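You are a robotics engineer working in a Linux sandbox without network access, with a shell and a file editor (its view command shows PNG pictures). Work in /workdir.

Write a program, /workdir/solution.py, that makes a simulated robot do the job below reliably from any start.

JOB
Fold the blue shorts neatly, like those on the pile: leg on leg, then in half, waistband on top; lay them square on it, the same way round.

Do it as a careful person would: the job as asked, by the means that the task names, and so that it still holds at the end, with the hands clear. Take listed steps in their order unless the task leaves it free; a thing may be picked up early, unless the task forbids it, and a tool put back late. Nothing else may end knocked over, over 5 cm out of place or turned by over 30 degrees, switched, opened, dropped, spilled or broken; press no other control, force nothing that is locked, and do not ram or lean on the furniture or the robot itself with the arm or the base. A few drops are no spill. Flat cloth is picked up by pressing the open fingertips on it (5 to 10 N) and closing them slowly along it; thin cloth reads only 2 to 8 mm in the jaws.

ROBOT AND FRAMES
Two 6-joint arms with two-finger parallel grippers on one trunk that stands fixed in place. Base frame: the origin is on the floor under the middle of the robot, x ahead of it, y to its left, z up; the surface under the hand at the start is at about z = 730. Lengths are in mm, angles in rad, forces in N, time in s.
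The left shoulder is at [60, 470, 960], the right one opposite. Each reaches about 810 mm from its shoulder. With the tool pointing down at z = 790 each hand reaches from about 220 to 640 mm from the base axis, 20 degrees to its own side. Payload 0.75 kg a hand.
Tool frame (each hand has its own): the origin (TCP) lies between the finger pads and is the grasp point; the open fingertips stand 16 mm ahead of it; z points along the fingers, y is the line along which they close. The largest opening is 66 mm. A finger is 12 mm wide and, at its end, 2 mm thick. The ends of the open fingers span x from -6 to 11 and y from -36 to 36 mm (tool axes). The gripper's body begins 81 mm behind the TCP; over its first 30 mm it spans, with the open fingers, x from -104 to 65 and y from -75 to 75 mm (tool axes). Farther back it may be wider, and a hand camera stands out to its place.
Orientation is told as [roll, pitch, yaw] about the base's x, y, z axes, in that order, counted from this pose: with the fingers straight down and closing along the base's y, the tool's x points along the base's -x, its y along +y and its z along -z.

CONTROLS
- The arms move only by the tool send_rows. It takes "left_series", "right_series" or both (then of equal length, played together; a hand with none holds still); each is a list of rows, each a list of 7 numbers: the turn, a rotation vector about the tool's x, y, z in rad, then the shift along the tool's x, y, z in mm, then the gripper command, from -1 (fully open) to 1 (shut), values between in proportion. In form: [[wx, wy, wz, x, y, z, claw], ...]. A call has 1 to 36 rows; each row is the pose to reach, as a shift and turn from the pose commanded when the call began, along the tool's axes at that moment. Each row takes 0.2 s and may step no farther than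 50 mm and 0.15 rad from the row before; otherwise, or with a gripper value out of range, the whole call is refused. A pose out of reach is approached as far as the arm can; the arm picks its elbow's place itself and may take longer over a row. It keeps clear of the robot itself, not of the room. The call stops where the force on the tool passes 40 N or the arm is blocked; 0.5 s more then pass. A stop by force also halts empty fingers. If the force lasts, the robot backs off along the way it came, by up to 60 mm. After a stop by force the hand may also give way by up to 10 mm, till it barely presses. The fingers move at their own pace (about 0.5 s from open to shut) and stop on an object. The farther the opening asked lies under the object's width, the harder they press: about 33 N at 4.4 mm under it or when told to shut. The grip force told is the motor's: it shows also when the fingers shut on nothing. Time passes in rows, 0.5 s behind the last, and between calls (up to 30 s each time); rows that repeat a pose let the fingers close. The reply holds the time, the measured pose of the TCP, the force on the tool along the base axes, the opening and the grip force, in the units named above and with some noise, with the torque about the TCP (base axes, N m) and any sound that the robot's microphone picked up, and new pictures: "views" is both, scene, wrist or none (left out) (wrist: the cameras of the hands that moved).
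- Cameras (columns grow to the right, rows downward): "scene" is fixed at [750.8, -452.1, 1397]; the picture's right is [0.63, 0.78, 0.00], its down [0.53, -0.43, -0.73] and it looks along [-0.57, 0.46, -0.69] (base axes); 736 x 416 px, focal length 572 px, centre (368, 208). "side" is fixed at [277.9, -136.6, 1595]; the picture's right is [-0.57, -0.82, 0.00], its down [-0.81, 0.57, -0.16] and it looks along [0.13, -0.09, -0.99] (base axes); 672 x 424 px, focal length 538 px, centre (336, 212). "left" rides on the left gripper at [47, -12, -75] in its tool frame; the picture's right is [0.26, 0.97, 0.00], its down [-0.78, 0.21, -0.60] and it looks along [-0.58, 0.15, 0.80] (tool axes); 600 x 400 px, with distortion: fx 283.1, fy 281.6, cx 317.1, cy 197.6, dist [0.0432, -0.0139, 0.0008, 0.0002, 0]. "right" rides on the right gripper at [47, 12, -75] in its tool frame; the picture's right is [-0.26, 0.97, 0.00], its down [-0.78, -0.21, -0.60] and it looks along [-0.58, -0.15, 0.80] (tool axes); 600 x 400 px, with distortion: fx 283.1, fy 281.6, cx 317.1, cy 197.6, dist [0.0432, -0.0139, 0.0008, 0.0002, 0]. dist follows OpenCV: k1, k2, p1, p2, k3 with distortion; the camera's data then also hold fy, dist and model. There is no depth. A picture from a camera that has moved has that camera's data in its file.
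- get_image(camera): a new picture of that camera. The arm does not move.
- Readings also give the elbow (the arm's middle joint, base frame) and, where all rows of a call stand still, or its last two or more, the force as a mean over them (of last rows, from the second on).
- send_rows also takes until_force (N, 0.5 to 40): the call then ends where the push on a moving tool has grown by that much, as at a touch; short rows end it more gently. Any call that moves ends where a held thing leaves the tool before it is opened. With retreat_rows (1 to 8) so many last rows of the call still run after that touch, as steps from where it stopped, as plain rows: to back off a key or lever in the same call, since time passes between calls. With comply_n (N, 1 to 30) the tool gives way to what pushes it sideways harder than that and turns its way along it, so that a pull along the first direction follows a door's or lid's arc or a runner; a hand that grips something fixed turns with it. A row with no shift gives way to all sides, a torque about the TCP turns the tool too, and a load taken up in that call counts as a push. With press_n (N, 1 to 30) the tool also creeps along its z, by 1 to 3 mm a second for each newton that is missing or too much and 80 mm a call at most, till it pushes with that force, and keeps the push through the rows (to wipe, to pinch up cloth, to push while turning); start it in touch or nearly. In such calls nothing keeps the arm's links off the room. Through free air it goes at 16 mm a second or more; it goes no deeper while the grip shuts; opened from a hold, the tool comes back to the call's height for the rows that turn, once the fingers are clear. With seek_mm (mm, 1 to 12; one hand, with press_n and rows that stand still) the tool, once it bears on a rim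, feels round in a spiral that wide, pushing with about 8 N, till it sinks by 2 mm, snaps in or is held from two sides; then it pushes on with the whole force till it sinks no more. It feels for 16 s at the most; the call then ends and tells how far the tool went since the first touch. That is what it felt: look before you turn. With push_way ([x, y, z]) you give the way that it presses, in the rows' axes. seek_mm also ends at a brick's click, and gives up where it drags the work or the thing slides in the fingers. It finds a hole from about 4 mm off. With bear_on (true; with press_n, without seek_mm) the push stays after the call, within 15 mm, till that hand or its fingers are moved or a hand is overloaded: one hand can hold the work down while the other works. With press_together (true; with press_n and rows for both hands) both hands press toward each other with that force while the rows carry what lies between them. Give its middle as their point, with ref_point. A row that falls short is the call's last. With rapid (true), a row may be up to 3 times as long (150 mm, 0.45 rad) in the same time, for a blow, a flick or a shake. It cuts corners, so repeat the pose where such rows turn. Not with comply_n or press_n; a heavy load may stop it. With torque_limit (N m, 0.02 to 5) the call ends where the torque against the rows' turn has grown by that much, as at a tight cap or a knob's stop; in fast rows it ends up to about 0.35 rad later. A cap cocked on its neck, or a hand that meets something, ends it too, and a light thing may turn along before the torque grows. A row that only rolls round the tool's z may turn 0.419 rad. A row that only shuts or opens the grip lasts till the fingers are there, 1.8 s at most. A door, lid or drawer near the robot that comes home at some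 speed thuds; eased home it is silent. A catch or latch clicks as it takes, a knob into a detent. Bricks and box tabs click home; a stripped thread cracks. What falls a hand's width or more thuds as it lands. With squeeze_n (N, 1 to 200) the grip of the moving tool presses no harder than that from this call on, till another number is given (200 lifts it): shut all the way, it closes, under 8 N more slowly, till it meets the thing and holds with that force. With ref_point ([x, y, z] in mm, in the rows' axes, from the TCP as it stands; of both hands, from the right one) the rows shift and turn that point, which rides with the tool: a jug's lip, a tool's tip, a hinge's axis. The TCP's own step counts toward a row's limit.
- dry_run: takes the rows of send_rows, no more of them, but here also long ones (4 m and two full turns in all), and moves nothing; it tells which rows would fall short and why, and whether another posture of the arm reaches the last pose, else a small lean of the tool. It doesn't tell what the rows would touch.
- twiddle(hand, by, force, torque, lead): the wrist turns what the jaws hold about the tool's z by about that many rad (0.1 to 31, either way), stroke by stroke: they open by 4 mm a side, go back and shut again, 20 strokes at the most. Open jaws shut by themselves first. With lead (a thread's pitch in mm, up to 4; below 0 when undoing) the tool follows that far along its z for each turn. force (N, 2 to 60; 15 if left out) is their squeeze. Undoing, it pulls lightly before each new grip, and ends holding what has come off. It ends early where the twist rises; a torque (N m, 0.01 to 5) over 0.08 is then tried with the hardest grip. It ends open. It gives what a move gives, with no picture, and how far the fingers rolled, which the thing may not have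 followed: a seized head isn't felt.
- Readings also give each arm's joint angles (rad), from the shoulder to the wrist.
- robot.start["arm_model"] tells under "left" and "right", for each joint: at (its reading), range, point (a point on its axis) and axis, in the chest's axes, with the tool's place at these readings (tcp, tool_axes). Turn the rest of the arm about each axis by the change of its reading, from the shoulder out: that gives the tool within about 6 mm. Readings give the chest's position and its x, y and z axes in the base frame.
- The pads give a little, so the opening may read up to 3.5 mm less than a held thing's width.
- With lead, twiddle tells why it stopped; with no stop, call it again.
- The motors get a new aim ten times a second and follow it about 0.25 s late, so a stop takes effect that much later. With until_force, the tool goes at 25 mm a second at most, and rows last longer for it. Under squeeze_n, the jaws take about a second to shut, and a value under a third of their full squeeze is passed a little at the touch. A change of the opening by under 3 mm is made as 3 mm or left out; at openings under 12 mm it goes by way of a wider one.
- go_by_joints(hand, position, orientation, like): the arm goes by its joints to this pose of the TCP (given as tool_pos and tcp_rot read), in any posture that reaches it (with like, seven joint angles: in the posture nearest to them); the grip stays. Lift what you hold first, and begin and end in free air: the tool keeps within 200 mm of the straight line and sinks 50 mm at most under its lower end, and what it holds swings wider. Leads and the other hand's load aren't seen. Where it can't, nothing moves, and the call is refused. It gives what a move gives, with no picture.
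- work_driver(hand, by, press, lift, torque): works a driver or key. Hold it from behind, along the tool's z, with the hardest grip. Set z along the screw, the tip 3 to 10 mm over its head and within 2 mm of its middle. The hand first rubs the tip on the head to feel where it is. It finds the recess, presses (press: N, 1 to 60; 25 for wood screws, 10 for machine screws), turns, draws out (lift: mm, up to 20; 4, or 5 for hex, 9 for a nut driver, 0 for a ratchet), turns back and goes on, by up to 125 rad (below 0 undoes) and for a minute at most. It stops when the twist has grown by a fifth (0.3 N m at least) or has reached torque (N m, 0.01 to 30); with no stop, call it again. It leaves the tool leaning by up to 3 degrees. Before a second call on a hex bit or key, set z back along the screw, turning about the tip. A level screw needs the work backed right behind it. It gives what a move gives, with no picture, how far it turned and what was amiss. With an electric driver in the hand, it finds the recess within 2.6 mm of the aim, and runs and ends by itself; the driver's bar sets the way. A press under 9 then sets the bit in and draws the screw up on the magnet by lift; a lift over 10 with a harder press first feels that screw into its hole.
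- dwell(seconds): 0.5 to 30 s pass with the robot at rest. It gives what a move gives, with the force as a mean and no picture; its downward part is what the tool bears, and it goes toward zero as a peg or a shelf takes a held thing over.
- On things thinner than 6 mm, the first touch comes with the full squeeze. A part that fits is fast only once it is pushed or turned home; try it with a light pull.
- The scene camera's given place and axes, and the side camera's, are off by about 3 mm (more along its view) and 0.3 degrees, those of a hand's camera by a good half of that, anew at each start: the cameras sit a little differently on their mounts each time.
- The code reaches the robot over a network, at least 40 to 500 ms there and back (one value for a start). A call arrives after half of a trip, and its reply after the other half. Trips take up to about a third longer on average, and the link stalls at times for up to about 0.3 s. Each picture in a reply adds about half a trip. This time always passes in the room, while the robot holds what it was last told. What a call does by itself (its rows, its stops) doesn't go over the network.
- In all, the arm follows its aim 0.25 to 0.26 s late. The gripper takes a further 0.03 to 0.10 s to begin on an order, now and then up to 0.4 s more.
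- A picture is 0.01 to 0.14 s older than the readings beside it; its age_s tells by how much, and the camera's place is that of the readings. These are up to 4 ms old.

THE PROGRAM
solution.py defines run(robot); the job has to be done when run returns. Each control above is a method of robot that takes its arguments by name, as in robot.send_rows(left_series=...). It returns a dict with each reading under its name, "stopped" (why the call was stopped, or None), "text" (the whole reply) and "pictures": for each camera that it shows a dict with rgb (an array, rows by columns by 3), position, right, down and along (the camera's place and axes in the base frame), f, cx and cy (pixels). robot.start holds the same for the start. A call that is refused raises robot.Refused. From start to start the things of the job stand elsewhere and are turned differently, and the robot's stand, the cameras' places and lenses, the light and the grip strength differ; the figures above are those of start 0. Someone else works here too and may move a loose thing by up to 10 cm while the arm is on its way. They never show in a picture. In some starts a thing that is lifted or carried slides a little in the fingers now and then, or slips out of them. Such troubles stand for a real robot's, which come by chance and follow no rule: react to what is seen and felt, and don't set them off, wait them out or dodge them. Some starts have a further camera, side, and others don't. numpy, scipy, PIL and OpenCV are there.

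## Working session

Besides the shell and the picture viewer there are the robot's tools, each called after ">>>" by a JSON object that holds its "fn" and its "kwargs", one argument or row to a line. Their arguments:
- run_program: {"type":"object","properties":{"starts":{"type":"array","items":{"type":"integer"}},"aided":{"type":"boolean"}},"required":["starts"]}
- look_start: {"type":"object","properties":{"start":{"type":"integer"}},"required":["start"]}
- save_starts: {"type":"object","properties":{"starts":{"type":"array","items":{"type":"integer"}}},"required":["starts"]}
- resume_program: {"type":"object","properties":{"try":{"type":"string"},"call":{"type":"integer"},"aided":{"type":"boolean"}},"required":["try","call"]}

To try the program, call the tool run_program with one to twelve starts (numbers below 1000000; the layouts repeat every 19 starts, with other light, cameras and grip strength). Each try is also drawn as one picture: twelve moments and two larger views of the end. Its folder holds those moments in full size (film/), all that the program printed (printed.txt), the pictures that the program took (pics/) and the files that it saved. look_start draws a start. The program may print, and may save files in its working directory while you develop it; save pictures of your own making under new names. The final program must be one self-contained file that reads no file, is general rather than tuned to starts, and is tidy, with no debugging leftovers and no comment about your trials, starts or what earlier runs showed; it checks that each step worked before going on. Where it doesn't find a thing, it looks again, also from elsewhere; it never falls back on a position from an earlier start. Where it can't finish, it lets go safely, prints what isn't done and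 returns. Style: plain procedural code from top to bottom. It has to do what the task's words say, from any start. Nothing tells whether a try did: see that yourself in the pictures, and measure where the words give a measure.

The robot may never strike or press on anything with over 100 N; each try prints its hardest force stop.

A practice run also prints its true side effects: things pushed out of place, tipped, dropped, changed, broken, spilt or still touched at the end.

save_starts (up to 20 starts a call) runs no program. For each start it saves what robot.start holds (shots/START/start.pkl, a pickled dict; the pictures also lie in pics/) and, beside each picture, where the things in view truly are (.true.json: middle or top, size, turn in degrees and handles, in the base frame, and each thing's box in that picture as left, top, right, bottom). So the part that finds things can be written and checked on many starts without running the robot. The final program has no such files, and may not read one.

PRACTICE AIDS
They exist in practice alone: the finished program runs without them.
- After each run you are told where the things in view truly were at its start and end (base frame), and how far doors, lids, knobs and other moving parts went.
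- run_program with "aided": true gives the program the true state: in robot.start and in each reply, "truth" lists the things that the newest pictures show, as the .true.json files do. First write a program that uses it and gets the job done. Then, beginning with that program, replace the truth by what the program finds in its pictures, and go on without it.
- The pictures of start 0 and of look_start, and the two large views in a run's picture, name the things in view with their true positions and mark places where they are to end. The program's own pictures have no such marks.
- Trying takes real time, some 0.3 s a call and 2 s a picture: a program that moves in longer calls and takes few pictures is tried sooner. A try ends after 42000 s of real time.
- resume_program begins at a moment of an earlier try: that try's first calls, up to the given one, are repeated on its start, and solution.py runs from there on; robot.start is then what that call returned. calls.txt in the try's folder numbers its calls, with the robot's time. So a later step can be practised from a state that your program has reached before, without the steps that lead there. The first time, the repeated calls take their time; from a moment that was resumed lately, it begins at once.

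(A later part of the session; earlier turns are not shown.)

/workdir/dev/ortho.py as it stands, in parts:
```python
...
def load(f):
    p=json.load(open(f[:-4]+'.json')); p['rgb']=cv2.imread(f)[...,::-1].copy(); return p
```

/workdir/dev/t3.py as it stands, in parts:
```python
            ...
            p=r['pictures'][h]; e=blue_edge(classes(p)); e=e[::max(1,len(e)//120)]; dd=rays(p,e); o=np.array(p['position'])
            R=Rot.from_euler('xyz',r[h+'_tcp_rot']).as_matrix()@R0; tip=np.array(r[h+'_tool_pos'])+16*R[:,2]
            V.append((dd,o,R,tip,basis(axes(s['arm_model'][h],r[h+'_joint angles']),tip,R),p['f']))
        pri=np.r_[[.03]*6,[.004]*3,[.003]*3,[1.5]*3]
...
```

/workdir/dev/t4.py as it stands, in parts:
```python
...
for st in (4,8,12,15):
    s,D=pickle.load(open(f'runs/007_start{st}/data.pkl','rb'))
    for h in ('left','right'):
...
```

View /workdir/pics/s.png

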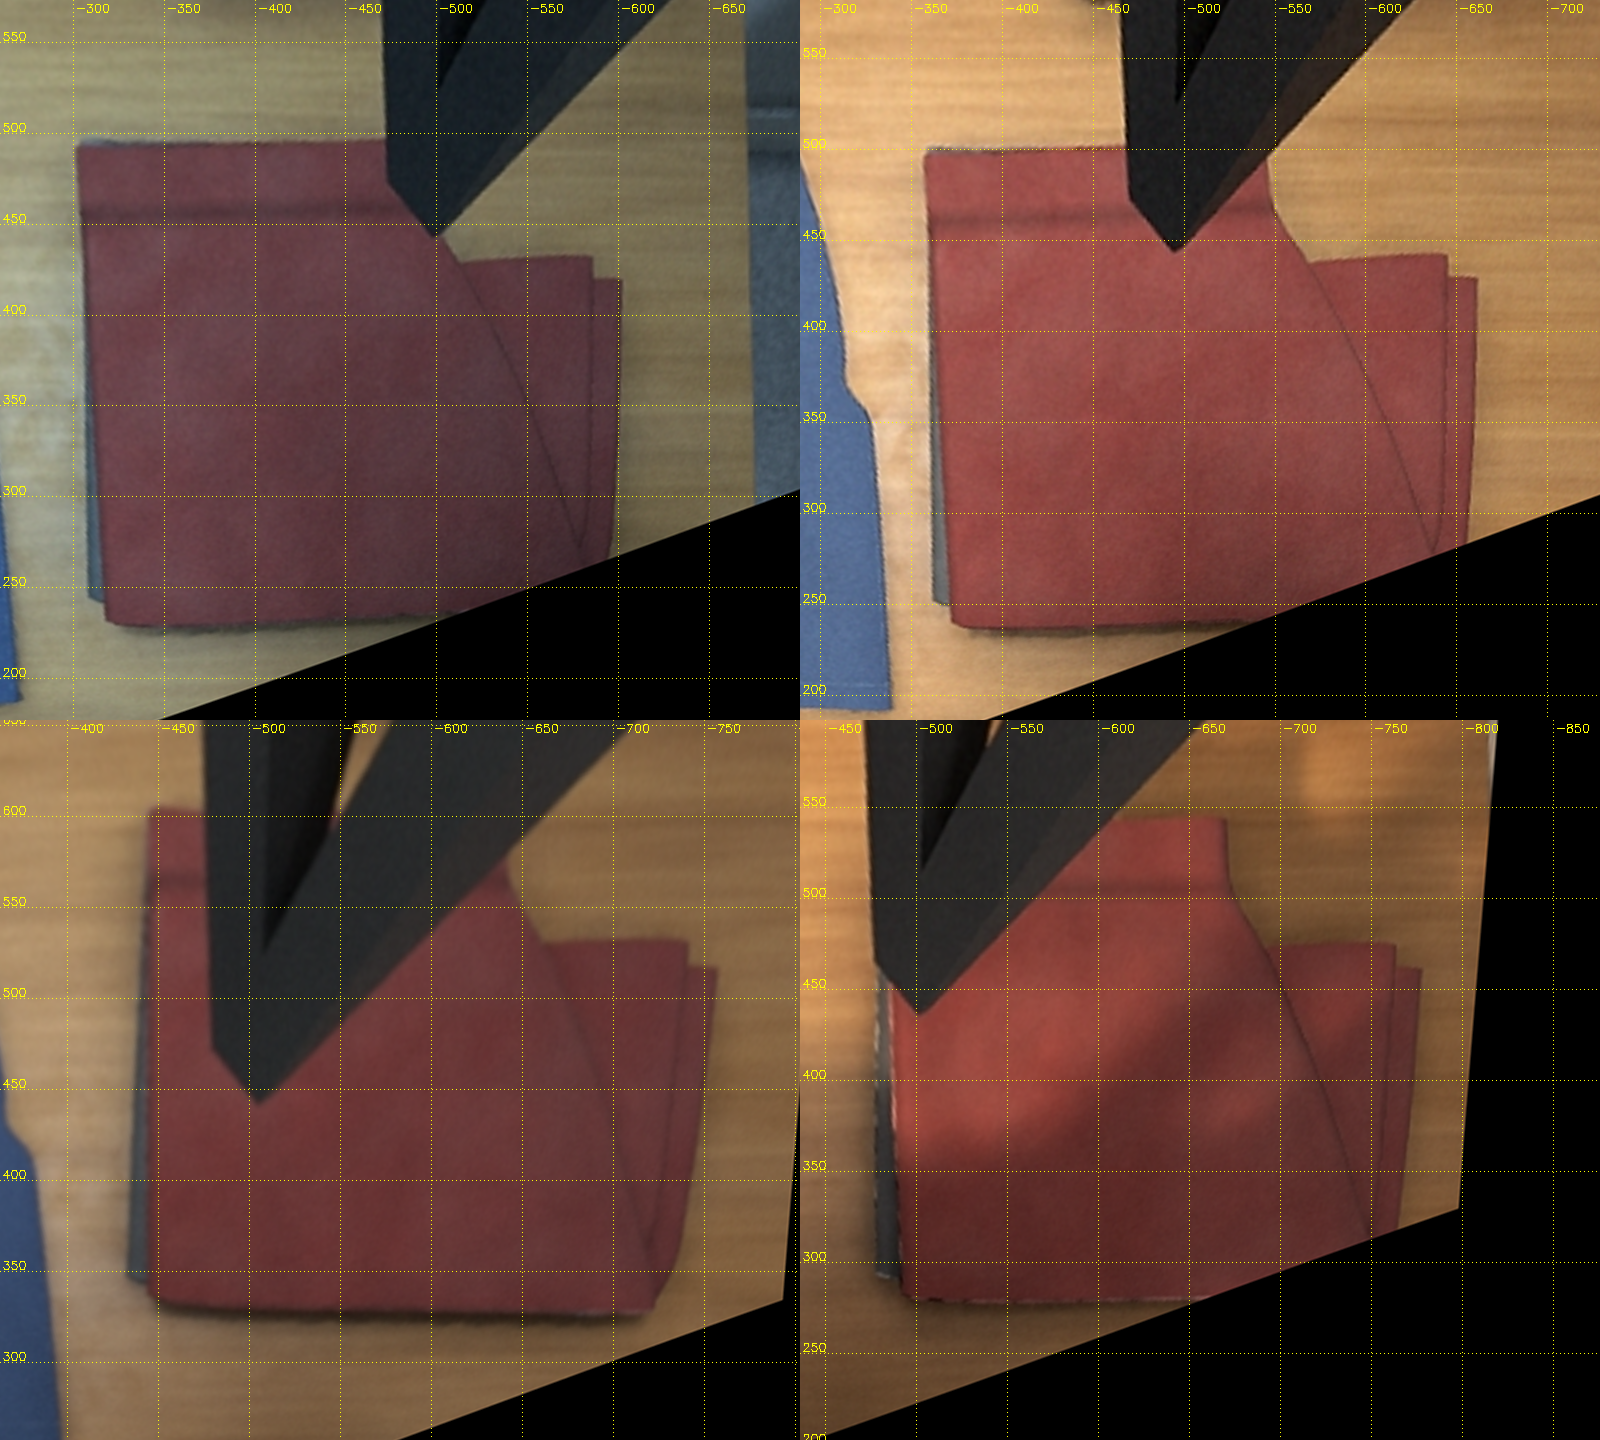

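>>> {"fn": "save_starts", "kwargs": {
  "starts": [100,101,102,103,104,105,106,107,108,109,110,111,112,113,114,115,116,117,118]
}}

```text
shots/100: start.pkl, pics/000_scene.true.json, pics/000_right.true.json, pics/000_left.true.json, pics/000_side.true.json
shots/101: start.pkl, pics/000_scene.true.json, pics/000_right.true.json, pics/000_left.true.json, pics/000_side.true.json
shots/102: start.pkl, pics/000_scene.true.json, pics/000_right.true.json, pics/000_left.true.json, pics/000_side.true.json
shots/103: start.pkl, pics/000_scene.true.json, pics/000_right.true.json, pics/000_left.true.json, pics/000_side.true.json
shots/104: start.pkl, pics/000_scene.true.json, pics/000_right.true.json, pics/000_left.true.json, pics/000_side.true.json
shots/105: start.pkl, pics/000_scene.true.json, pics/000_right.true.json, pics/000_left.true.json, pics/000_side.true.json
shots/106: start.pkl, pics/000_scene.true.json, pics/000_right.true.json, pics/000_left.true.json, pics/000_side.true.json
shots/107: start.pkl, pics/000_scene.true.json, pics/000_right.true.json, pics/000_left.true.json, pics/000_side.true.json
shots/108: start.pkl, pics/000_scene.true.json, pics/000_right.true.json, pics/000_left.true.json, pics/000_side.true.json
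shots/109: start.pkl, pics/000_scene.true.json, pics/000_right.true.json, pics/000_left.true.json, pics/000_side.true.json
shots/110: start.pkl, pics/000_scene.true.json, pics/000_right.true.json, pics/000_left.true.json, pics/000_side.true.json
shots/111: start.pkl, pics/000_scene.true.json, pics/000_right.true.json, pics/000_left.true.json, pics/000_side.true.json
shots/112: start.pkl, pics/000_scene.true.json, pics/000_right.true.json, pics/000_left.true.json, pics/000_side.true.json
shots/113: start.pkl, pics/000_scene.true.json, pics/000_right.true.json, pics/000_left.true.json, pics/000_side.true.json
shots/114: start.pkl, pics/000_scene.true.json, pics/000_right.true.json, pics/000_left.true.json, pics/000_side.true.json
shots/115: start.pkl, pics/000_scene.true.json, pics/000_right.true.json, pics/000_left.true.json, pics/000_side.true.json
shots/116: start.pkl, pics/000_scene.true.json, pics/000_right.true.json, pics/000_left.true.json, pics/000_side.true.json
shots/117: start.pkl, pics/000_scene.true.json, pics/000_right.true.json, pics/000_left.true.json, pics/000_side.true.json
shots/118: start.pkl, pics/000_scene.true.json, pics/000_right.true.json, pics/000_left.true.json, pics/000_side.true.json
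```

```bash
cd /workdir; cat > dev/t5.py <<'E'
import pickle, json, numpy as np, glob
np.set_printoptions(suppress=True,precision=0,linewidth=200)
for i in list(range(19))+list(range(100,119)):
    s=pickle.load(open(f'shots/{i}/start.pkl','rb')); T={}
    for f in glob.glob(f'shots/{i}/pics/*.true.json'):
        for t in json.load(open(f))['things']: T[t['name']]=t
    c=np.array(T['blue shorts']['own_corners']); C=(c[0]+c[1])/2; d=(c[2]+c[3])/2-C
    r=T.get('folded red shorts'); g=T.get('folded grey shorts')
    print(i,i%19,'hem',C,'phi %.0f'%np.degrees(np.arctan2(d[1],d[0])),'red',r and (r['centre'],r['yaw']),'grey',g and (np.array(g['centre'])-r['centre'],g['yaw']),np.array(s['chest position']),np.array(s['pictures']['side']['position']), [k for k in T if 'shorts' not in k])
E
python dev/t5.py
```

```text
0 0 hem [ 240. -110.  736.] phi -0 red ([492.0, -614.0, 754.0], -86.0) grey (array([ -7.,   0., -16.]), -89.0) [  0.   0. 960.] [ 278. -137. 1595.] []
1 1 hem [182.  81. 736.] phi 0 red None grey None [  0.   0. 960.] [ 353.   36. 1579.] []
2 2 hem [ 190. -110.  736.] phi -0 red ([383.0, -641.0, 754.0], -90.0) grey (array([ -8.,  -1., -16.]), -93.0) [  0.  -0. 960.] [  69. -165. 1539.] []
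3 3 hem [190. -60. 736.] phi -0 red ([404.0, -567.0, 754.0], -91.0) grey None [  0.  -0. 960.] [ 142.  -50. 1557.] []
4 4 hem [190.  40. 736.] phi -0 red ([373.0, -480.0, 754.0], -88.0) grey (array([ -7.,  -1., -16.]), -90.0) [  0.   0. 960.] [ 180.   21. 1562.] []
5 5 hem [208.  58. 736.] phi -1 red ([383.0, -555.0, 754.0], -91.0) grey (array([ -8.,   0., -16.]), -93.0) [  0.  -0. 960.] [ 163. -150. 1575.] []
6 6 hem [190. -60. 736.] phi -0 red ([362.0, -573.0, 754.0], -90.0) grey (array([ -8.,  -1., -16.]), -93.0) [  0.   0. 960.] [ 127.   89. 1547.] []
7 7 hem [190. -60. 736.] phi -0 red ([412.0, -569.0, 754.0], -100.0) grey (array([ -4.,   8., -16.]), -102.0) [ -0.   0. 960.] [ 147. -133. 1554.] []
8 8 hem [190. -10. 736.] phi -0 red ([382.0, -509.0, 754.0], -86.0) grey (array([ -7.,   0., -16.]), -89.0) [ -0.  -0. 960.] [ 100. -165. 1522.] []
9 9 hem [190.  40. 736.] phi -0 red None grey None [ -0.   0. 960.] [  78.   -6. 1531.] []
10 10 hem [190.  40. 736.] phi -0 red None grey None [  0.  -0. 960.] [  71.    2. 1557.] ['short hedge']
11 11 hem [190. -10. 736.] phi -0 red None grey None [ -0.  -0. 960.] [ 105.   44. 1541.] ['short hedge']
12 12 hem [240. -60. 736.] phi -0 red None grey None [ -0.   0. 960.] [ 208.  -14. 1568.] []
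13 13 hem [ 190. -110.  736.] phi -0 red None grey None [ -0.   0. 960.] [ 256.  -61. 1569.] []
14 14 hem [260. -48. 737.] phi -3 red ([451.0, -621.0, 754.0], -98.0) grey (array([ -6.,   7., -16.]), -100.0) [  0.  -0. 960.] [ 434.  -94. 1948.] []
15 15 hem [ 190. -110.  736.] phi -0 red ([398.0, -656.0, 754.0], -91.0) grey (array([ -9.,   0., -16.]), -93.0) [  0.   0. 960.] [ 489. -106. 1561.] []
16 16 hem [ 190. -110.  736.] phi -0 red None grey None [ -0.   0. 960.] [ 567.  -60. 1887.] []
17 17 hem [190.  40. 736.] phi -0 red None grey None [ -0.  -0. 960.] [  93.   82. 1540.] []
18 18 hem [214.  16. 736.] phi -4 red ([396.0, -591.0, 754.0], -100.0) grey (array([ -4.,   9., -16.]), -103.0) [  0.  -0. 960.] [ 137.  -35. 1568.] []
100 5 hem [208.  58. 736.] phi -1 red None grey None [ -0.   0. 960.] [ 113.  -91. 1553.] []
101 6 hem [190. -60. 736.] phi -0 red None grey None [  0.   0. 960.] [  82.   97. 1520.] []
102 7 hem [190. -60. 736.] phi -0 red ([412.0, -569.0, 754.0], -100.0) grey (array([ -4.,   8., -16.]), -102.0) [  0.   0. 960.] [ 432.  -99. 1913.] []
103 8 hem [190. -10. 736.] phi -0 red ([382.0, -509.0, 754.0], -86.0) grey (array([ -7.,   0., -16.]), -89.0) [  0.  -0. 960.] [ 483.  -24. 1548.] []
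104 9 hem [190.  40. 736.] phi -0 red ([406.0, -462.0, 754.0], -87.0) grey (array([ -7.,  -1., -16.]), -90.0) [  0.   0. 960.] [  75.  -13. 1903.] ['short hedge']
105 10 hem [190.  40. 736.] phi -0 red None grey None [  0.   0. 960.] [ 439.   57. 1913.] []
106 11 hem [190. -10. 736.] phi -0 red None grey None [  0.  -0. 960.] [ 497.  -47. 1551.] ['short hedge']
107 12 hem [240. -60. 736.] phi -0 red ([453.0, -583.0, 754.0], -91.0) grey None [  0.   0. 960.] [ 152.  -83. 1540.] []
108 13 hem [ 190. -110.  736.] phi -0 red ([397.0, -630.0, 754.0], -99.0) grey None [ -0.   0. 960.] [ 479. -248. 1551.] ['short hedge']
109 14 hem [260. -48. 737.] phi -3 red ([451.0, -621.0, 754.0], -98.0) grey (array([ -6.,   7., -16.]), -100.0) [ -0.   0. 960.] [ 147. -147. 1554.] []
110 15 hem [ 190. -110.  736.] phi -0 red ([398.0, -656.0, 754.0], -91.0) grey None [  0.  -0. 960.] [ 268.    2. 1561.] []
111 16 hem [ 190. -110.  736.] phi -0 red ([431.0, -660.0, 754.0], -87.0) grey (array([ -8.,  -1., -16.]), -90.0) [ -0.  -0. 960.] [ 107. -175. 1560.] []
112 17 hem [190.  40. 736.] phi -0 red None grey None [ -0.   0. 960.] [ 154.   12. 1554.] ['short hedge']
113 18 hem [214.  16. 736.] phi -4 red None grey None [ -0.   0. 960.] [ 423.  -22. 1929.] []
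114 0 hem [ 240. -110.  736.] phi -0 red None grey None [ -0.  -0. 960.] [ 293.    6. 1565.] []
115 1 hem [182.  81. 736.] phi 0 red ([361.0, -463.0, 754.0], -93.0) grey (array([ -8.,   2., -16.]), -95.0) [ -0.  -0. 960.] [ 258.  -60. 1569.] ['short hedge']
116 2 hem [ 190. -110.  736.] phi -0 red ([383.0, -641.0, 754.0], -90.0) grey (array([ -8.,  -1., -16.]), -93.0) [  0.  -0. 960.] [ 118. -164. 1556.] []
117 3 hem [190. -60. 736.] phi -0 red ([404.0, -567.0, 754.0], -91.0) grey (array([ -8.,   1., -16.]), -94.0) [ -0.   0. 960.] [ 379.  -83. 1595.] []
118 4 hem [190.  40. 736.] phi -0 red ([373.0, -480.0, 754.0], -88.0) grey (array([ -7.,  -1., -16.]), -90.0) [ -0.   0. 960.] [  71.  -50. 1523.] []
```

```bash
cd /workdir; cat > dev/core.py <<'E'
import cv2
import numpy as np
from scipy.optimize import least_squares
from scipy.spatial.transform import Rotation

LEFT, RIGHT = "left", "right"
HANDS = (LEFT, RIGHT)
SHOULDER = {LEFT: np.array([60.0, 470.0, 960.0]), RIGHT: np.array([60.0, -470.0, 960.0])}
FINGERS_DOWN = np.diag([-1.0, 1.0, -1.0])
TIP = 16.0
TABLE = 730.0
PILE_TOP = TABLE + 32

# Outlines are given as (u, n): u runs from the hems to the waist, n to the left of the centre seam.
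SIDE = np.array([(187, 0), (183, 8), (172, 15), (150, 19), (0, 35), (0, 318), (165, 303), (177, 298), (188, 287), (210, 286),
                 (250, 279), (300, 265), (350, 246), (400, 223), (440, 198), (483, 198), (478, 160), (478, 0)], float)
SPREAD = np.vstack([SIDE, SIDE[-2:0:-1] * [1, -1]])
HALVED = SIDE[::-1] * [1, -1]
FOLDED = np.array([(0, 0), (278, 0), (278, -198), (238, -198), (202, -221), (202, -298), (188, -298), (188, -317), (60, -305), (0, -283)], float)

MAP_X, MAP_Y, CELL = (100.0, 900.0), (-950.0, 600.0), 5.0
ARM_DOUBT = np.r_[[0.03] * 6, [0.003] * 3, [0.003] * 3, [1.5] * 3]
MOUNT_DOUBT = np.r_[[0.005] * 3, [3.0] * 3]

state = {}


class Failed(Exception):
    """A step could not be done."""


# ---------------------------------------------------------------- geometry

def unit(angle):
    return np.array([np.cos(angle), np.sin(angle)])


def axes(angle):
    return np.array([unit(angle), unit(angle + np.pi / 2)])


def world(pose, points):
    return pose[:2] + np.asarray(points, float) @ axes(pose[2])


def local(pose, points):
    return (np.asarray(points, float) - pose[:2]) @ axes(pose[2]).T


def at_height(point, z):
    return np.array([point[0], point[1], z], float)


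def turn(vector):
    return Rotation.from_rotvec(vector).as_matrix()


def turn_vector(matrix):
    return Rotation.from_matrix(matrix).as_rotvec()


def outside(outline, points):
    """Signed distance of the points from a clockwise outline, positive outside."""
    edge = np.roll(outline, -1, 0) - outline
    offset = points[:, None] - outline
    rest = offset - np.clip((offset * edge).sum(2) / (edge * edge).sum(1), 0, 1)[..., None] * edge
    distance = np.hypot(rest[..., 0], rest[..., 1]).min(1)
    with np.errstate(divide="ignore", invalid="ignore"):
        share = offset[..., 1] / edge[:, 1]
        crossed = (share >= 0) & (share < 1) & (offset[..., 0] < share * edge[:, 0])
    return np.where(crossed.sum(1) % 2, -distance, distance)


# ---------------------------------------------------------------- where the hands truly are

def reading(hand, reply):
    rotation = Rotation.from_euler("xyz", reply[hand + "_tcp_rot"]).as_matrix() @ FINGERS_DOWN
    return np.array(reply[hand + "_tool_pos"]) + TIP * rotation[:, 2], rotation


def error_twists(hand, reply, point):
    """Turn and shift at a point on the hand for each unit of joint offset, joint sag and camera mount error."""
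    model = state["model"][hand]
    rotation, shift, joints = np.eye(3), np.zeros(3), []
    for place, axis, was, now in zip(model["point"], model["axis"], model["at"], reply[hand + "_joint angles"]):
        place, axis = rotation @ place + shift, rotation @ axis
        if axis.any():
            joints.append((place + reply["chest position"], axis))
            step = turn(axis * (now - was))
            rotation, shift = step @ rotation, step @ (shift - place) + place
    places, ways = np.array(joints).transpose(1, 0, 2)
    offsets = np.c_[ways, np.cross(ways, point - places)]
    tip, tool = reading(hand, reply)
    weights = [(8, (places[1] + places[2]) / 2), (4, places[2]), (7, (places[2] + places[4]) / 2), (10, tip - 120 * tool[:, 2])]
    sag = [offsets[joint] * sum(np.cross(place - places[joint], [0, 0, -weight / 1000]) @ ways[joint] for weight, place in weights[first:])
           for joint, first in ((1, 0), (2, 2), (4, 3))]
    return np.vstack([offsets, sag, np.kron(np.eye(2), tool.T)])


def where(hand):
    """The true place of the fingertips and the tool's true axes."""
    tip, tool = reading(hand, state["reply"])
    twist = state["error"][hand][:9] @ error_twists(hand, state["reply"], tip)[:9]
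    return tip + twist[3:], turn(twist[:3]) @ tool


# ---------------------------------------------------------------- pictures

def chroma(rgb):
    """Blueness, greenness and brightness of each pixel."""
    log = np.log(cv2.GaussianBlur(rgb.astype(np.float32), (0, 0), 0.9) + 4)
    return log[..., 2] - log[..., 0], log[..., 1] - (log[..., 0] + log[..., 2]) / 2, np.exp(log.max(2))


def colour_cast(pictures):
    """The camera's cast: the shift that brings its commonest hues onto denim blue, wood and grey."""
    blueness, greenness, bright = np.hstack([np.array(chroma(picture["rgb"])).reshape(3, -1) for picture in pictures])
    hues, shifts = np.arange(-1.5, 1.5, 0.02), np.arange(-0.45, 0.46, 0.02)
    counts = np.sqrt(np.convolve(np.histogram(blueness[bright > 50], len(hues), (-1.51, 1.49))[0], np.hanning(11), "same"))
    shift = shifts[np.argmax(sum(share * np.interp(shifts + hue, hues, counts) for hue, share in ((0.5, 1), (-0.71, 1), (-0.02, 0.5))))]
    blue = (np.abs(blueness - shift - 0.5) < 0.15) & (bright > 50)
    return shift, np.median(greenness[blue]) + 0.03 if blue.sum() > 500 else 0.0


def near(mask, radius):
    solid = cv2.morphologyEx(mask.astype(np.uint8), cv2.MORPH_OPEN, np.ones((3, 3), np.uint8))
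    return cv2.dilate(solid, cv2.getStructuringElement(cv2.MORPH_ELLIPSE, (2 * radius + 1,) * 2)) > 0


def crossings(field, allowed):
    """Sub-pixel places where the field changes its sign."""
    found = []
    for down, right in ((1, 0), (0, 1)):
        here, there = field[:-1, :-1], field[down:field.shape[0] - 1 + down, right:field.shape[1] - 1 + right]
        rows, columns = np.nonzero((here * there < 0) & allowed[:-1, :-1])
        share = here[rows, columns] / (here[rows, columns] - there[rows, columns])
        found.append(np.c_[columns + share * right, rows + share * down])
    return np.vstack(found)


def make_view(camera, reply):
    """A picture sorted into blue, red and wood, with the sight lines to the edges of the blue and of the red."""
    picture = reply["pictures"][camera]
    blueness, greenness, bright = chroma(picture["rgb"])
    blueness, greenness = blueness - state["cast"][camera][0], greenness - state["cast"][camera][1]
    blue = (blueness > 0.22) & (np.abs(greenness) < 0.13) & (bright > 25)
    wood = (blueness < -0.4) & (greenness > -0.08) & (greenness < 0.2) & (bright > 40)
    red = (blueness < -0.35) & (greenness < -0.19) & (bright > 35)
    view = {"camera": camera, "blue": blue, "red": red, "wood": wood, "bright": bright, "origin": np.array(picture["position"], float),
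            "axes": np.array([picture["right"], picture["down"], picture["along"]], float),
            "lens": np.array([[picture["f"], 0, picture["cx"]], [0, picture.get("fy", picture["f"]), picture["cy"]], [0, 0, 1]], float),
            "distortion": np.array(picture.get("dist", np.zeros(5)), float), "lines": {}}
    view["twists"] = error_twists(camera, reply, view["origin"]) if camera in HANDS else np.eye(6)
    edges = {"blue": crossings(blueness + 0.08, near(blue, 4) & near(wood | red, 4)), "red": crossings(greenness + 0.17, near(red, 4) & ~near(blue, 4))}
    for colour, pixels in edges.items():
        pixels = pixels[::1 + len(pixels) // 400]
        flat = cv2.undistortPoints(pixels[:, None], view["lens"], view["distortion"])[:, 0] if len(pixels) else pixels
        view["lines"][colour] = np.c_[flat, np.ones(len(flat))]
    return view


def camera_pose(view, error=None):
    twist = (state["error"][view["camera"]] if error is None else error) @ view["twists"]
    return view["origin"] + twist[3:], view["axes"] @ turn(twist[:3]).T


def on_plane(view, lines, z, error=None):
    """Where sight lines meet the level z, and how many millimetres a pixel spans there."""
    origin, frame = camera_pose(view, error)
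    ways = lines @ frame
    length = (z - origin[2]) / np.minimum(ways[:, 2], -1e-3)
    return origin[:2] + length[:, None] * ways[:, :2], length * np.linalg.norm(ways, axis=1) / view["lens"][0, 0]


def sample(view, image, points, z):
    """What an image of this view shows at points on the level z; 0 outside the picture."""
    origin, frame = camera_pose(view)
    seen = (points - origin[:2]) @ frame[:, :2].T + (z - origin[2]) * frame[:, 2]
    flat = seen[..., :2] / np.maximum(seen[..., 2:], 1e-3)
    radius = np.minimum((flat ** 2).sum(-1, keepdims=True), 3)
    pixels = flat * (1 + view["distortion"][0] * radius + view["distortion"][1] * radius ** 2) * np.diag(view["lens"])[:2] + view["lens"][:2, 2]
    return cv2.remap(image.astype(np.float32), np.clip(pixels, -9, 9999).astype(np.float32), None, cv2.INTER_LINEAR)


def evidence(views, colour, points, z):
    """From 1 where the views show the colour to -1 where they show what lies under it; 0 where nothing is seen."""
    total = 0
    for view in views:
        under = view["wood"] | view["red"] if colour == "blue" else view["wood"]
        total = total + sample(view, view[colour] * 1.0 - under, points, z)
    return np.clip(total, -1, 1)


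def grid(xs, ys):
    return np.stack(np.meshgrid(xs, ys, indexing="ij"), -1)


def search(views, colour, outline, z, angles):
    """The rough pose at which the outline best encloses the colour."""
    seen = evidence(views, colour, grid(np.arange(MAP_X[0] - 150, MAP_X[1] + 150, CELL), np.arange(*MAP_Y, CELL)), z).astype(np.float32)
    best = (-np.inf, None)
    for angle in angles:
        corners = outline @ axes(angle)
        low = corners.min(0) - 30
        inner = np.zeros(((corners.max(0) + 30 - low) / CELL).astype(int), np.uint8)
        cv2.fillPoly(inner, [np.round((corners - low)[:, ::-1] / CELL).astype(np.int32)], 1)
        scores = cv2.matchTemplate(seen, 2 * inner.astype(np.float32) - cv2.dilate(inner, np.ones((11, 11), np.uint8)), cv2.TM_CCORR) / inner.sum()
        cell = np.unravel_index(scores.argmax(), scores.shape)
        if scores[cell] > best[0]:
            best = (scores[cell], np.r_[[MAP_X[0] - 150, MAP_Y[0]] + CELL * np.array(cell) - low, angle])
    return best[1] if best[0] > 0.5 else None


def edge_points(views, colour, z):
    return np.vstack([points[span < 3.5] for points, span in (on_plane(view, view["lines"][colour], z) for view in views)])


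def refine(points, outline, pose, part=None):
    """The pose that lays the outline on the edge points; part picks those that count by their (u, n)."""
    for gate in (25, 12):
        inside = local(pose, points)
        chosen = points[(np.abs(outside(outline, inside)) < gate) & (part(*inside.T) if part else True)]
        if len(chosen) < 40:
            return None
        pose = least_squares(lambda p: outside(outline, local(p, chosen)), pose, loss="cauchy", f_scale=gate / 4, x_scale=[1, 1, 0.004]).x
    return pose


def calibrate(views, pose):
    """Fits the errors of all cameras and joints, and the pose of the spread shorts, to the shorts' edges."""
    cameras = sorted({view["camera"] for view in views})
    doubts = [ARM_DOUBT if camera in HANDS else MOUNT_DOUBT for camera in cameras]
    cuts = np.cumsum([len(doubt) for doubt in doubts])

    def unpack(x):
        *parts, shift = np.split(x, cuts)
        return {camera: part * doubt for camera, part, doubt in zip(cameras, parts, doubts)}, pose + shift * [5, 5, 0.02]

    def misfit(x, chosen):
        errors, shorts = unpack(x)
        found = [on_plane(view, lines, TABLE + 3, errors[view["camera"]]) for view, lines in zip(views, chosen)]
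        return [(outside(SPREAD, local(shorts, points)), span) for points, span in found]

    x = np.zeros(cuts[-1] + 3)
    every = [view["lines"]["blue"][::1 + len(view["lines"]["blue"]) // 100] for view in views]
    for gate, weight in ((70, 0.1), (12, 0.3)):
        chosen = [lines[(np.abs(miss) < gate) & (span < 3.5)] for lines, (miss, span) in zip(every, misfit(x, every))]
        x = least_squares(lambda y: np.concatenate([weight * miss / (span + 0.5) for miss, span in misfit(y, chosen)] + [y[:-3]]), x, loss="soft_l1", max_nfev=25).x
    errors, shorts = unpack(x)
    return errors, shorts, np.median(np.abs(np.concatenate([miss for miss, _ in misfit(x, every)])))
E
cat > dev/t6.py <<'E'
import sys,time; sys.path.insert(0,'dev')
from core import *
import pickle
np.set_printoptions(suppress=True,precision=1,linewidth=220)
ims=[]
for st in (4,8,12,15):
    s,D=pickle.load(open(f'runs/007_start{st}/data.pkl','rb')); t0=time.time()
    state['model']=s['arm_model']; rs=[s]+[D[k] for k in (0,2,4,5)]+D[11:]
    shots=[(c,r) for r in rs for c in r['pictures']]
    cams={c for c,_ in shots}
    state['cast']={c:colour_cast([r['pictures'][c] for k,r in shots if k==c]) for c in cams}
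    state['error']={c:np.zeros(15 if c in HANDS else 6) for c in cams}
    views=[make_view(c,r) for c,r in shots]
    p=search(views,'blue',SPREAD,733,np.arange(-.4,.41,.04))
    err,pose,res=calibrate(views,p); state['error']=err
    T=[t for t in D[3]['truth'] if t['name']=='blue shorts'][0]; c=np.array(T['own_corners'])
    print(st,{k:np.round(v,2).tolist() for k,v in state['cast'].items()},p,pose*[1,1,57.3],res,(c[0]+c[1])/2,time.time()-t0)
    for h in HANDS: print('   ',np.degrees(err[h][:6]),err[h][6:9]*1e3)
    q=search(views,'red',FOLDED,760,np.arange(-.5,.51,.04)); q2=refine(edge_points(views,'red',760),FOLDED,q)
    T=[t for t in D[0]['truth'] if 'red' in t['name']][0]
    print('   pile',world(q,[139,-158.5]),q[2]*57.3,world(q2,[139,-158.5]),q2[2]*57.3,T['centre'],T['yaw']+90)
    im=np.full((760,800,3),255,'u1'); tp=np.r_[0,0,np.radians(T['yaw']+90)]; tp[:2]=np.array(T['centre'][:2])-world(tp,[139,-158.5])
    for v in views:
        col=tuple(int(x) for x in np.random.randint(0,200,3))
        for u,n in local(tp,edge_points([v],'red',760)): cv2.circle(im,(int(80-2*n),int(680-2*u)),1,col,-1)
    cv2.polylines(im,[np.c_[80-2*FOLDED[:,1],680-2*FOLDED[:,0]].astype('i4')],True,(0,0,255)); ims.append(im)
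cv2.imwrite('pics/s.png',np.vstack([np.hstack(ims[:2]),np.hstack(ims[2:])]))
E
python dev/t6.py
```

```text
4 {'left': [0.01, -0.02], 'scene': [-0.09, -0.03], 'right': [0.37, 0.04], 'side': [-0.01, -0.01]} [190.  48.  -0.] [194.1  38.5  -0.1] 0.5213573922431061 [190.  40. 736.] 2.9274909496307373
    [-0.4 -0.1 -0.2  2.1 -1.6  0.5] [ 0.2  0.  -0.1]
    [ 0.5  0.4 -0.5 -1.9  0.2  1.3] [-0.1 -0.2  0.1]
   pile [ 379.1 -471.3] 5.729999999999979 [ 368.9 -479.6] 5.024155585765202 [373.0, -480.0, 754.0] 2.0
8 {'left': [0.07, -0.01], 'scene': [0.03, -0.0], 'right': [0.01, -0.0], 'side': [0.09, -0.0]} [195. -12.  -0.] [190.7 -11.3   0.3] 0.6120601138792381 [190. -10. 736.] 3.3170530796051025
    [-1.   0.5 -0.8  1.9  2.1 -1. ] [-0.8 -0.6  0.2]
    [-0.  -0.2  0.   0.7 -1.  -0.8] [0.2 0.  0.2]
   pile [ 389.1 -496.3] 5.729999999999979 [ 377.4 -509.7] 4.948315014663518 [382.0, -509.0, 754.0] 4.0
12 {'left': [0.09, -0.02], 'scene': [-0.01, -0.03], 'right': [0.11, -0.01], 'side': [0.01, -0.03]} [240. -62.  -0.] [242.3 -59.8  -0.1] 0.4794204880166172 [240. -60. 736.] 3.1561312675476074
    [ 0.7 -0.2 -0.5 -0.7 -1.6  1.1] [ 0.4 -0.4  0.1]
    [-1.1  0.3 -0.2  2.5  0.8 -0.1] [-0.2 -0.5 -0.1]
   pile [ 455.7 -567.4] -5.730000000000011 [ 458.9 -577.1] 0.9493831132321188 [453.0, -583.0, 754.0] -1.0
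15 {'left': [-0.07, -0.02], 'scene': [-0.07, -0.02], 'right': [-0.07, -0.02], 'side': [0.05, -0.01]} [ 190. -112.   -0.] [ 187.5 -109.4   -0.3] 0.5008869599469047 [ 190. -110.  736.] 3.3096258640289307
    [ 1.5  0.9 -0.4 -3.6  0.   2.7] [-0.5 -0.3  0.2]
    [-0.2 -0.1  0.1  0.   1.5  2.4] [-0.1  0.2  0.3]
   pile [ 395.7 -642.4] -5.730000000000011 [ 383.3 -652.8] 1.566528517760096 [398.0, -656.0, 754.0] -1.0
```

View /workdir/pics/s.png

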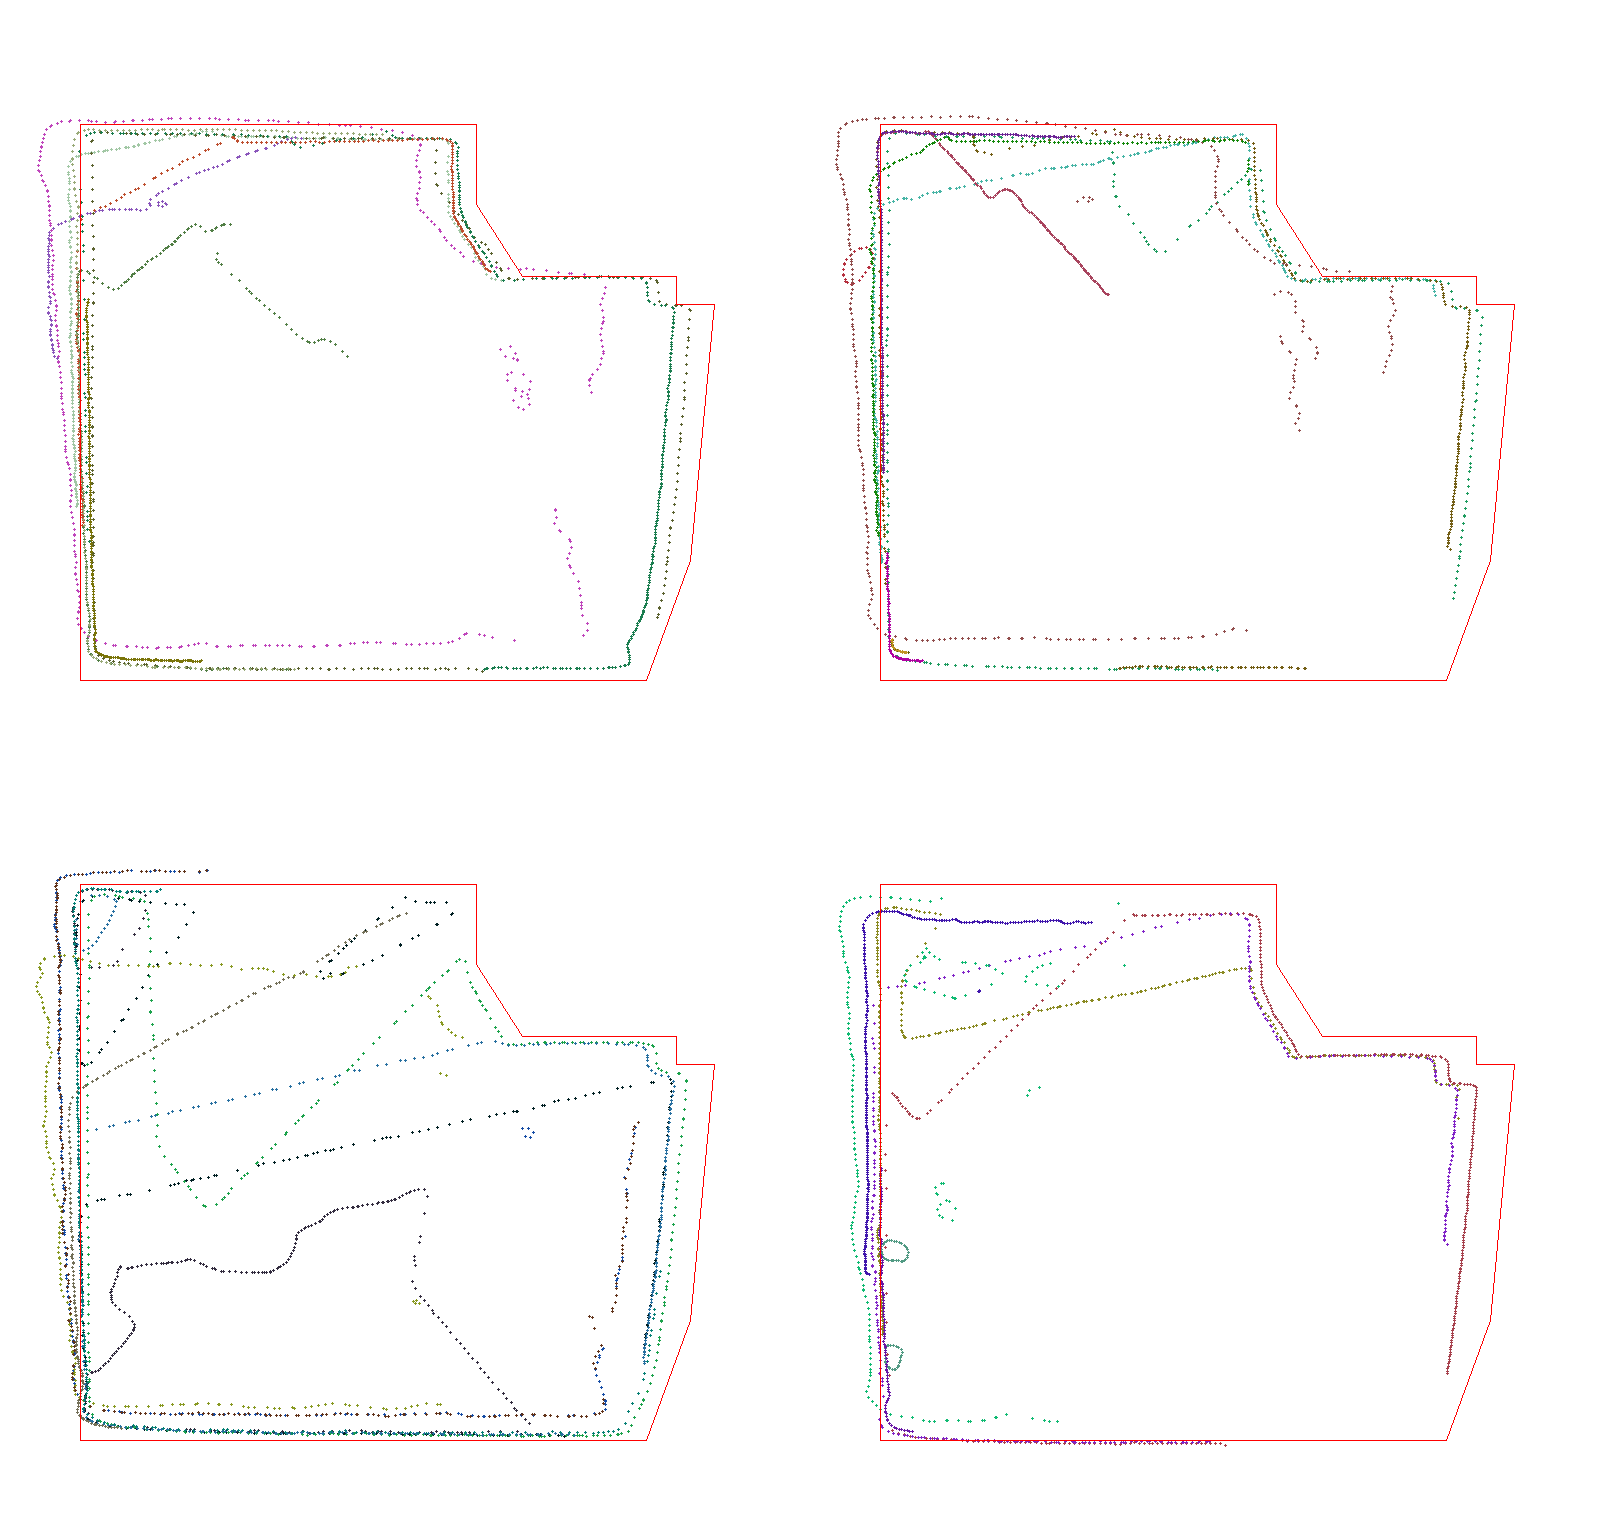

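```bash
cd /workdir; sed -i "s/local(tp,edge_points(\[v\],'red',760))/local(tp,edge_points([v],'red',746))/" dev/t6.py; python dev/t6.py >/dev/null; python - <<'E'
import cv2
a=cv2.imread('pics/s.png'); b=cv2.imread('runs/007_start8/pics/012_right.png'); c=cv2.imread('runs/007_start8/pics/009_right.png')
import numpy as np
r=np.hstack([cv2.resize(x,(800,533),interpolation=cv2.INTER_CUBIC) for x in (b,c)])
cv2.imwrite('pics/s.png',np.vstack([a[80:720],a[840:1480],r]))
E
```

```text
(no output)
```

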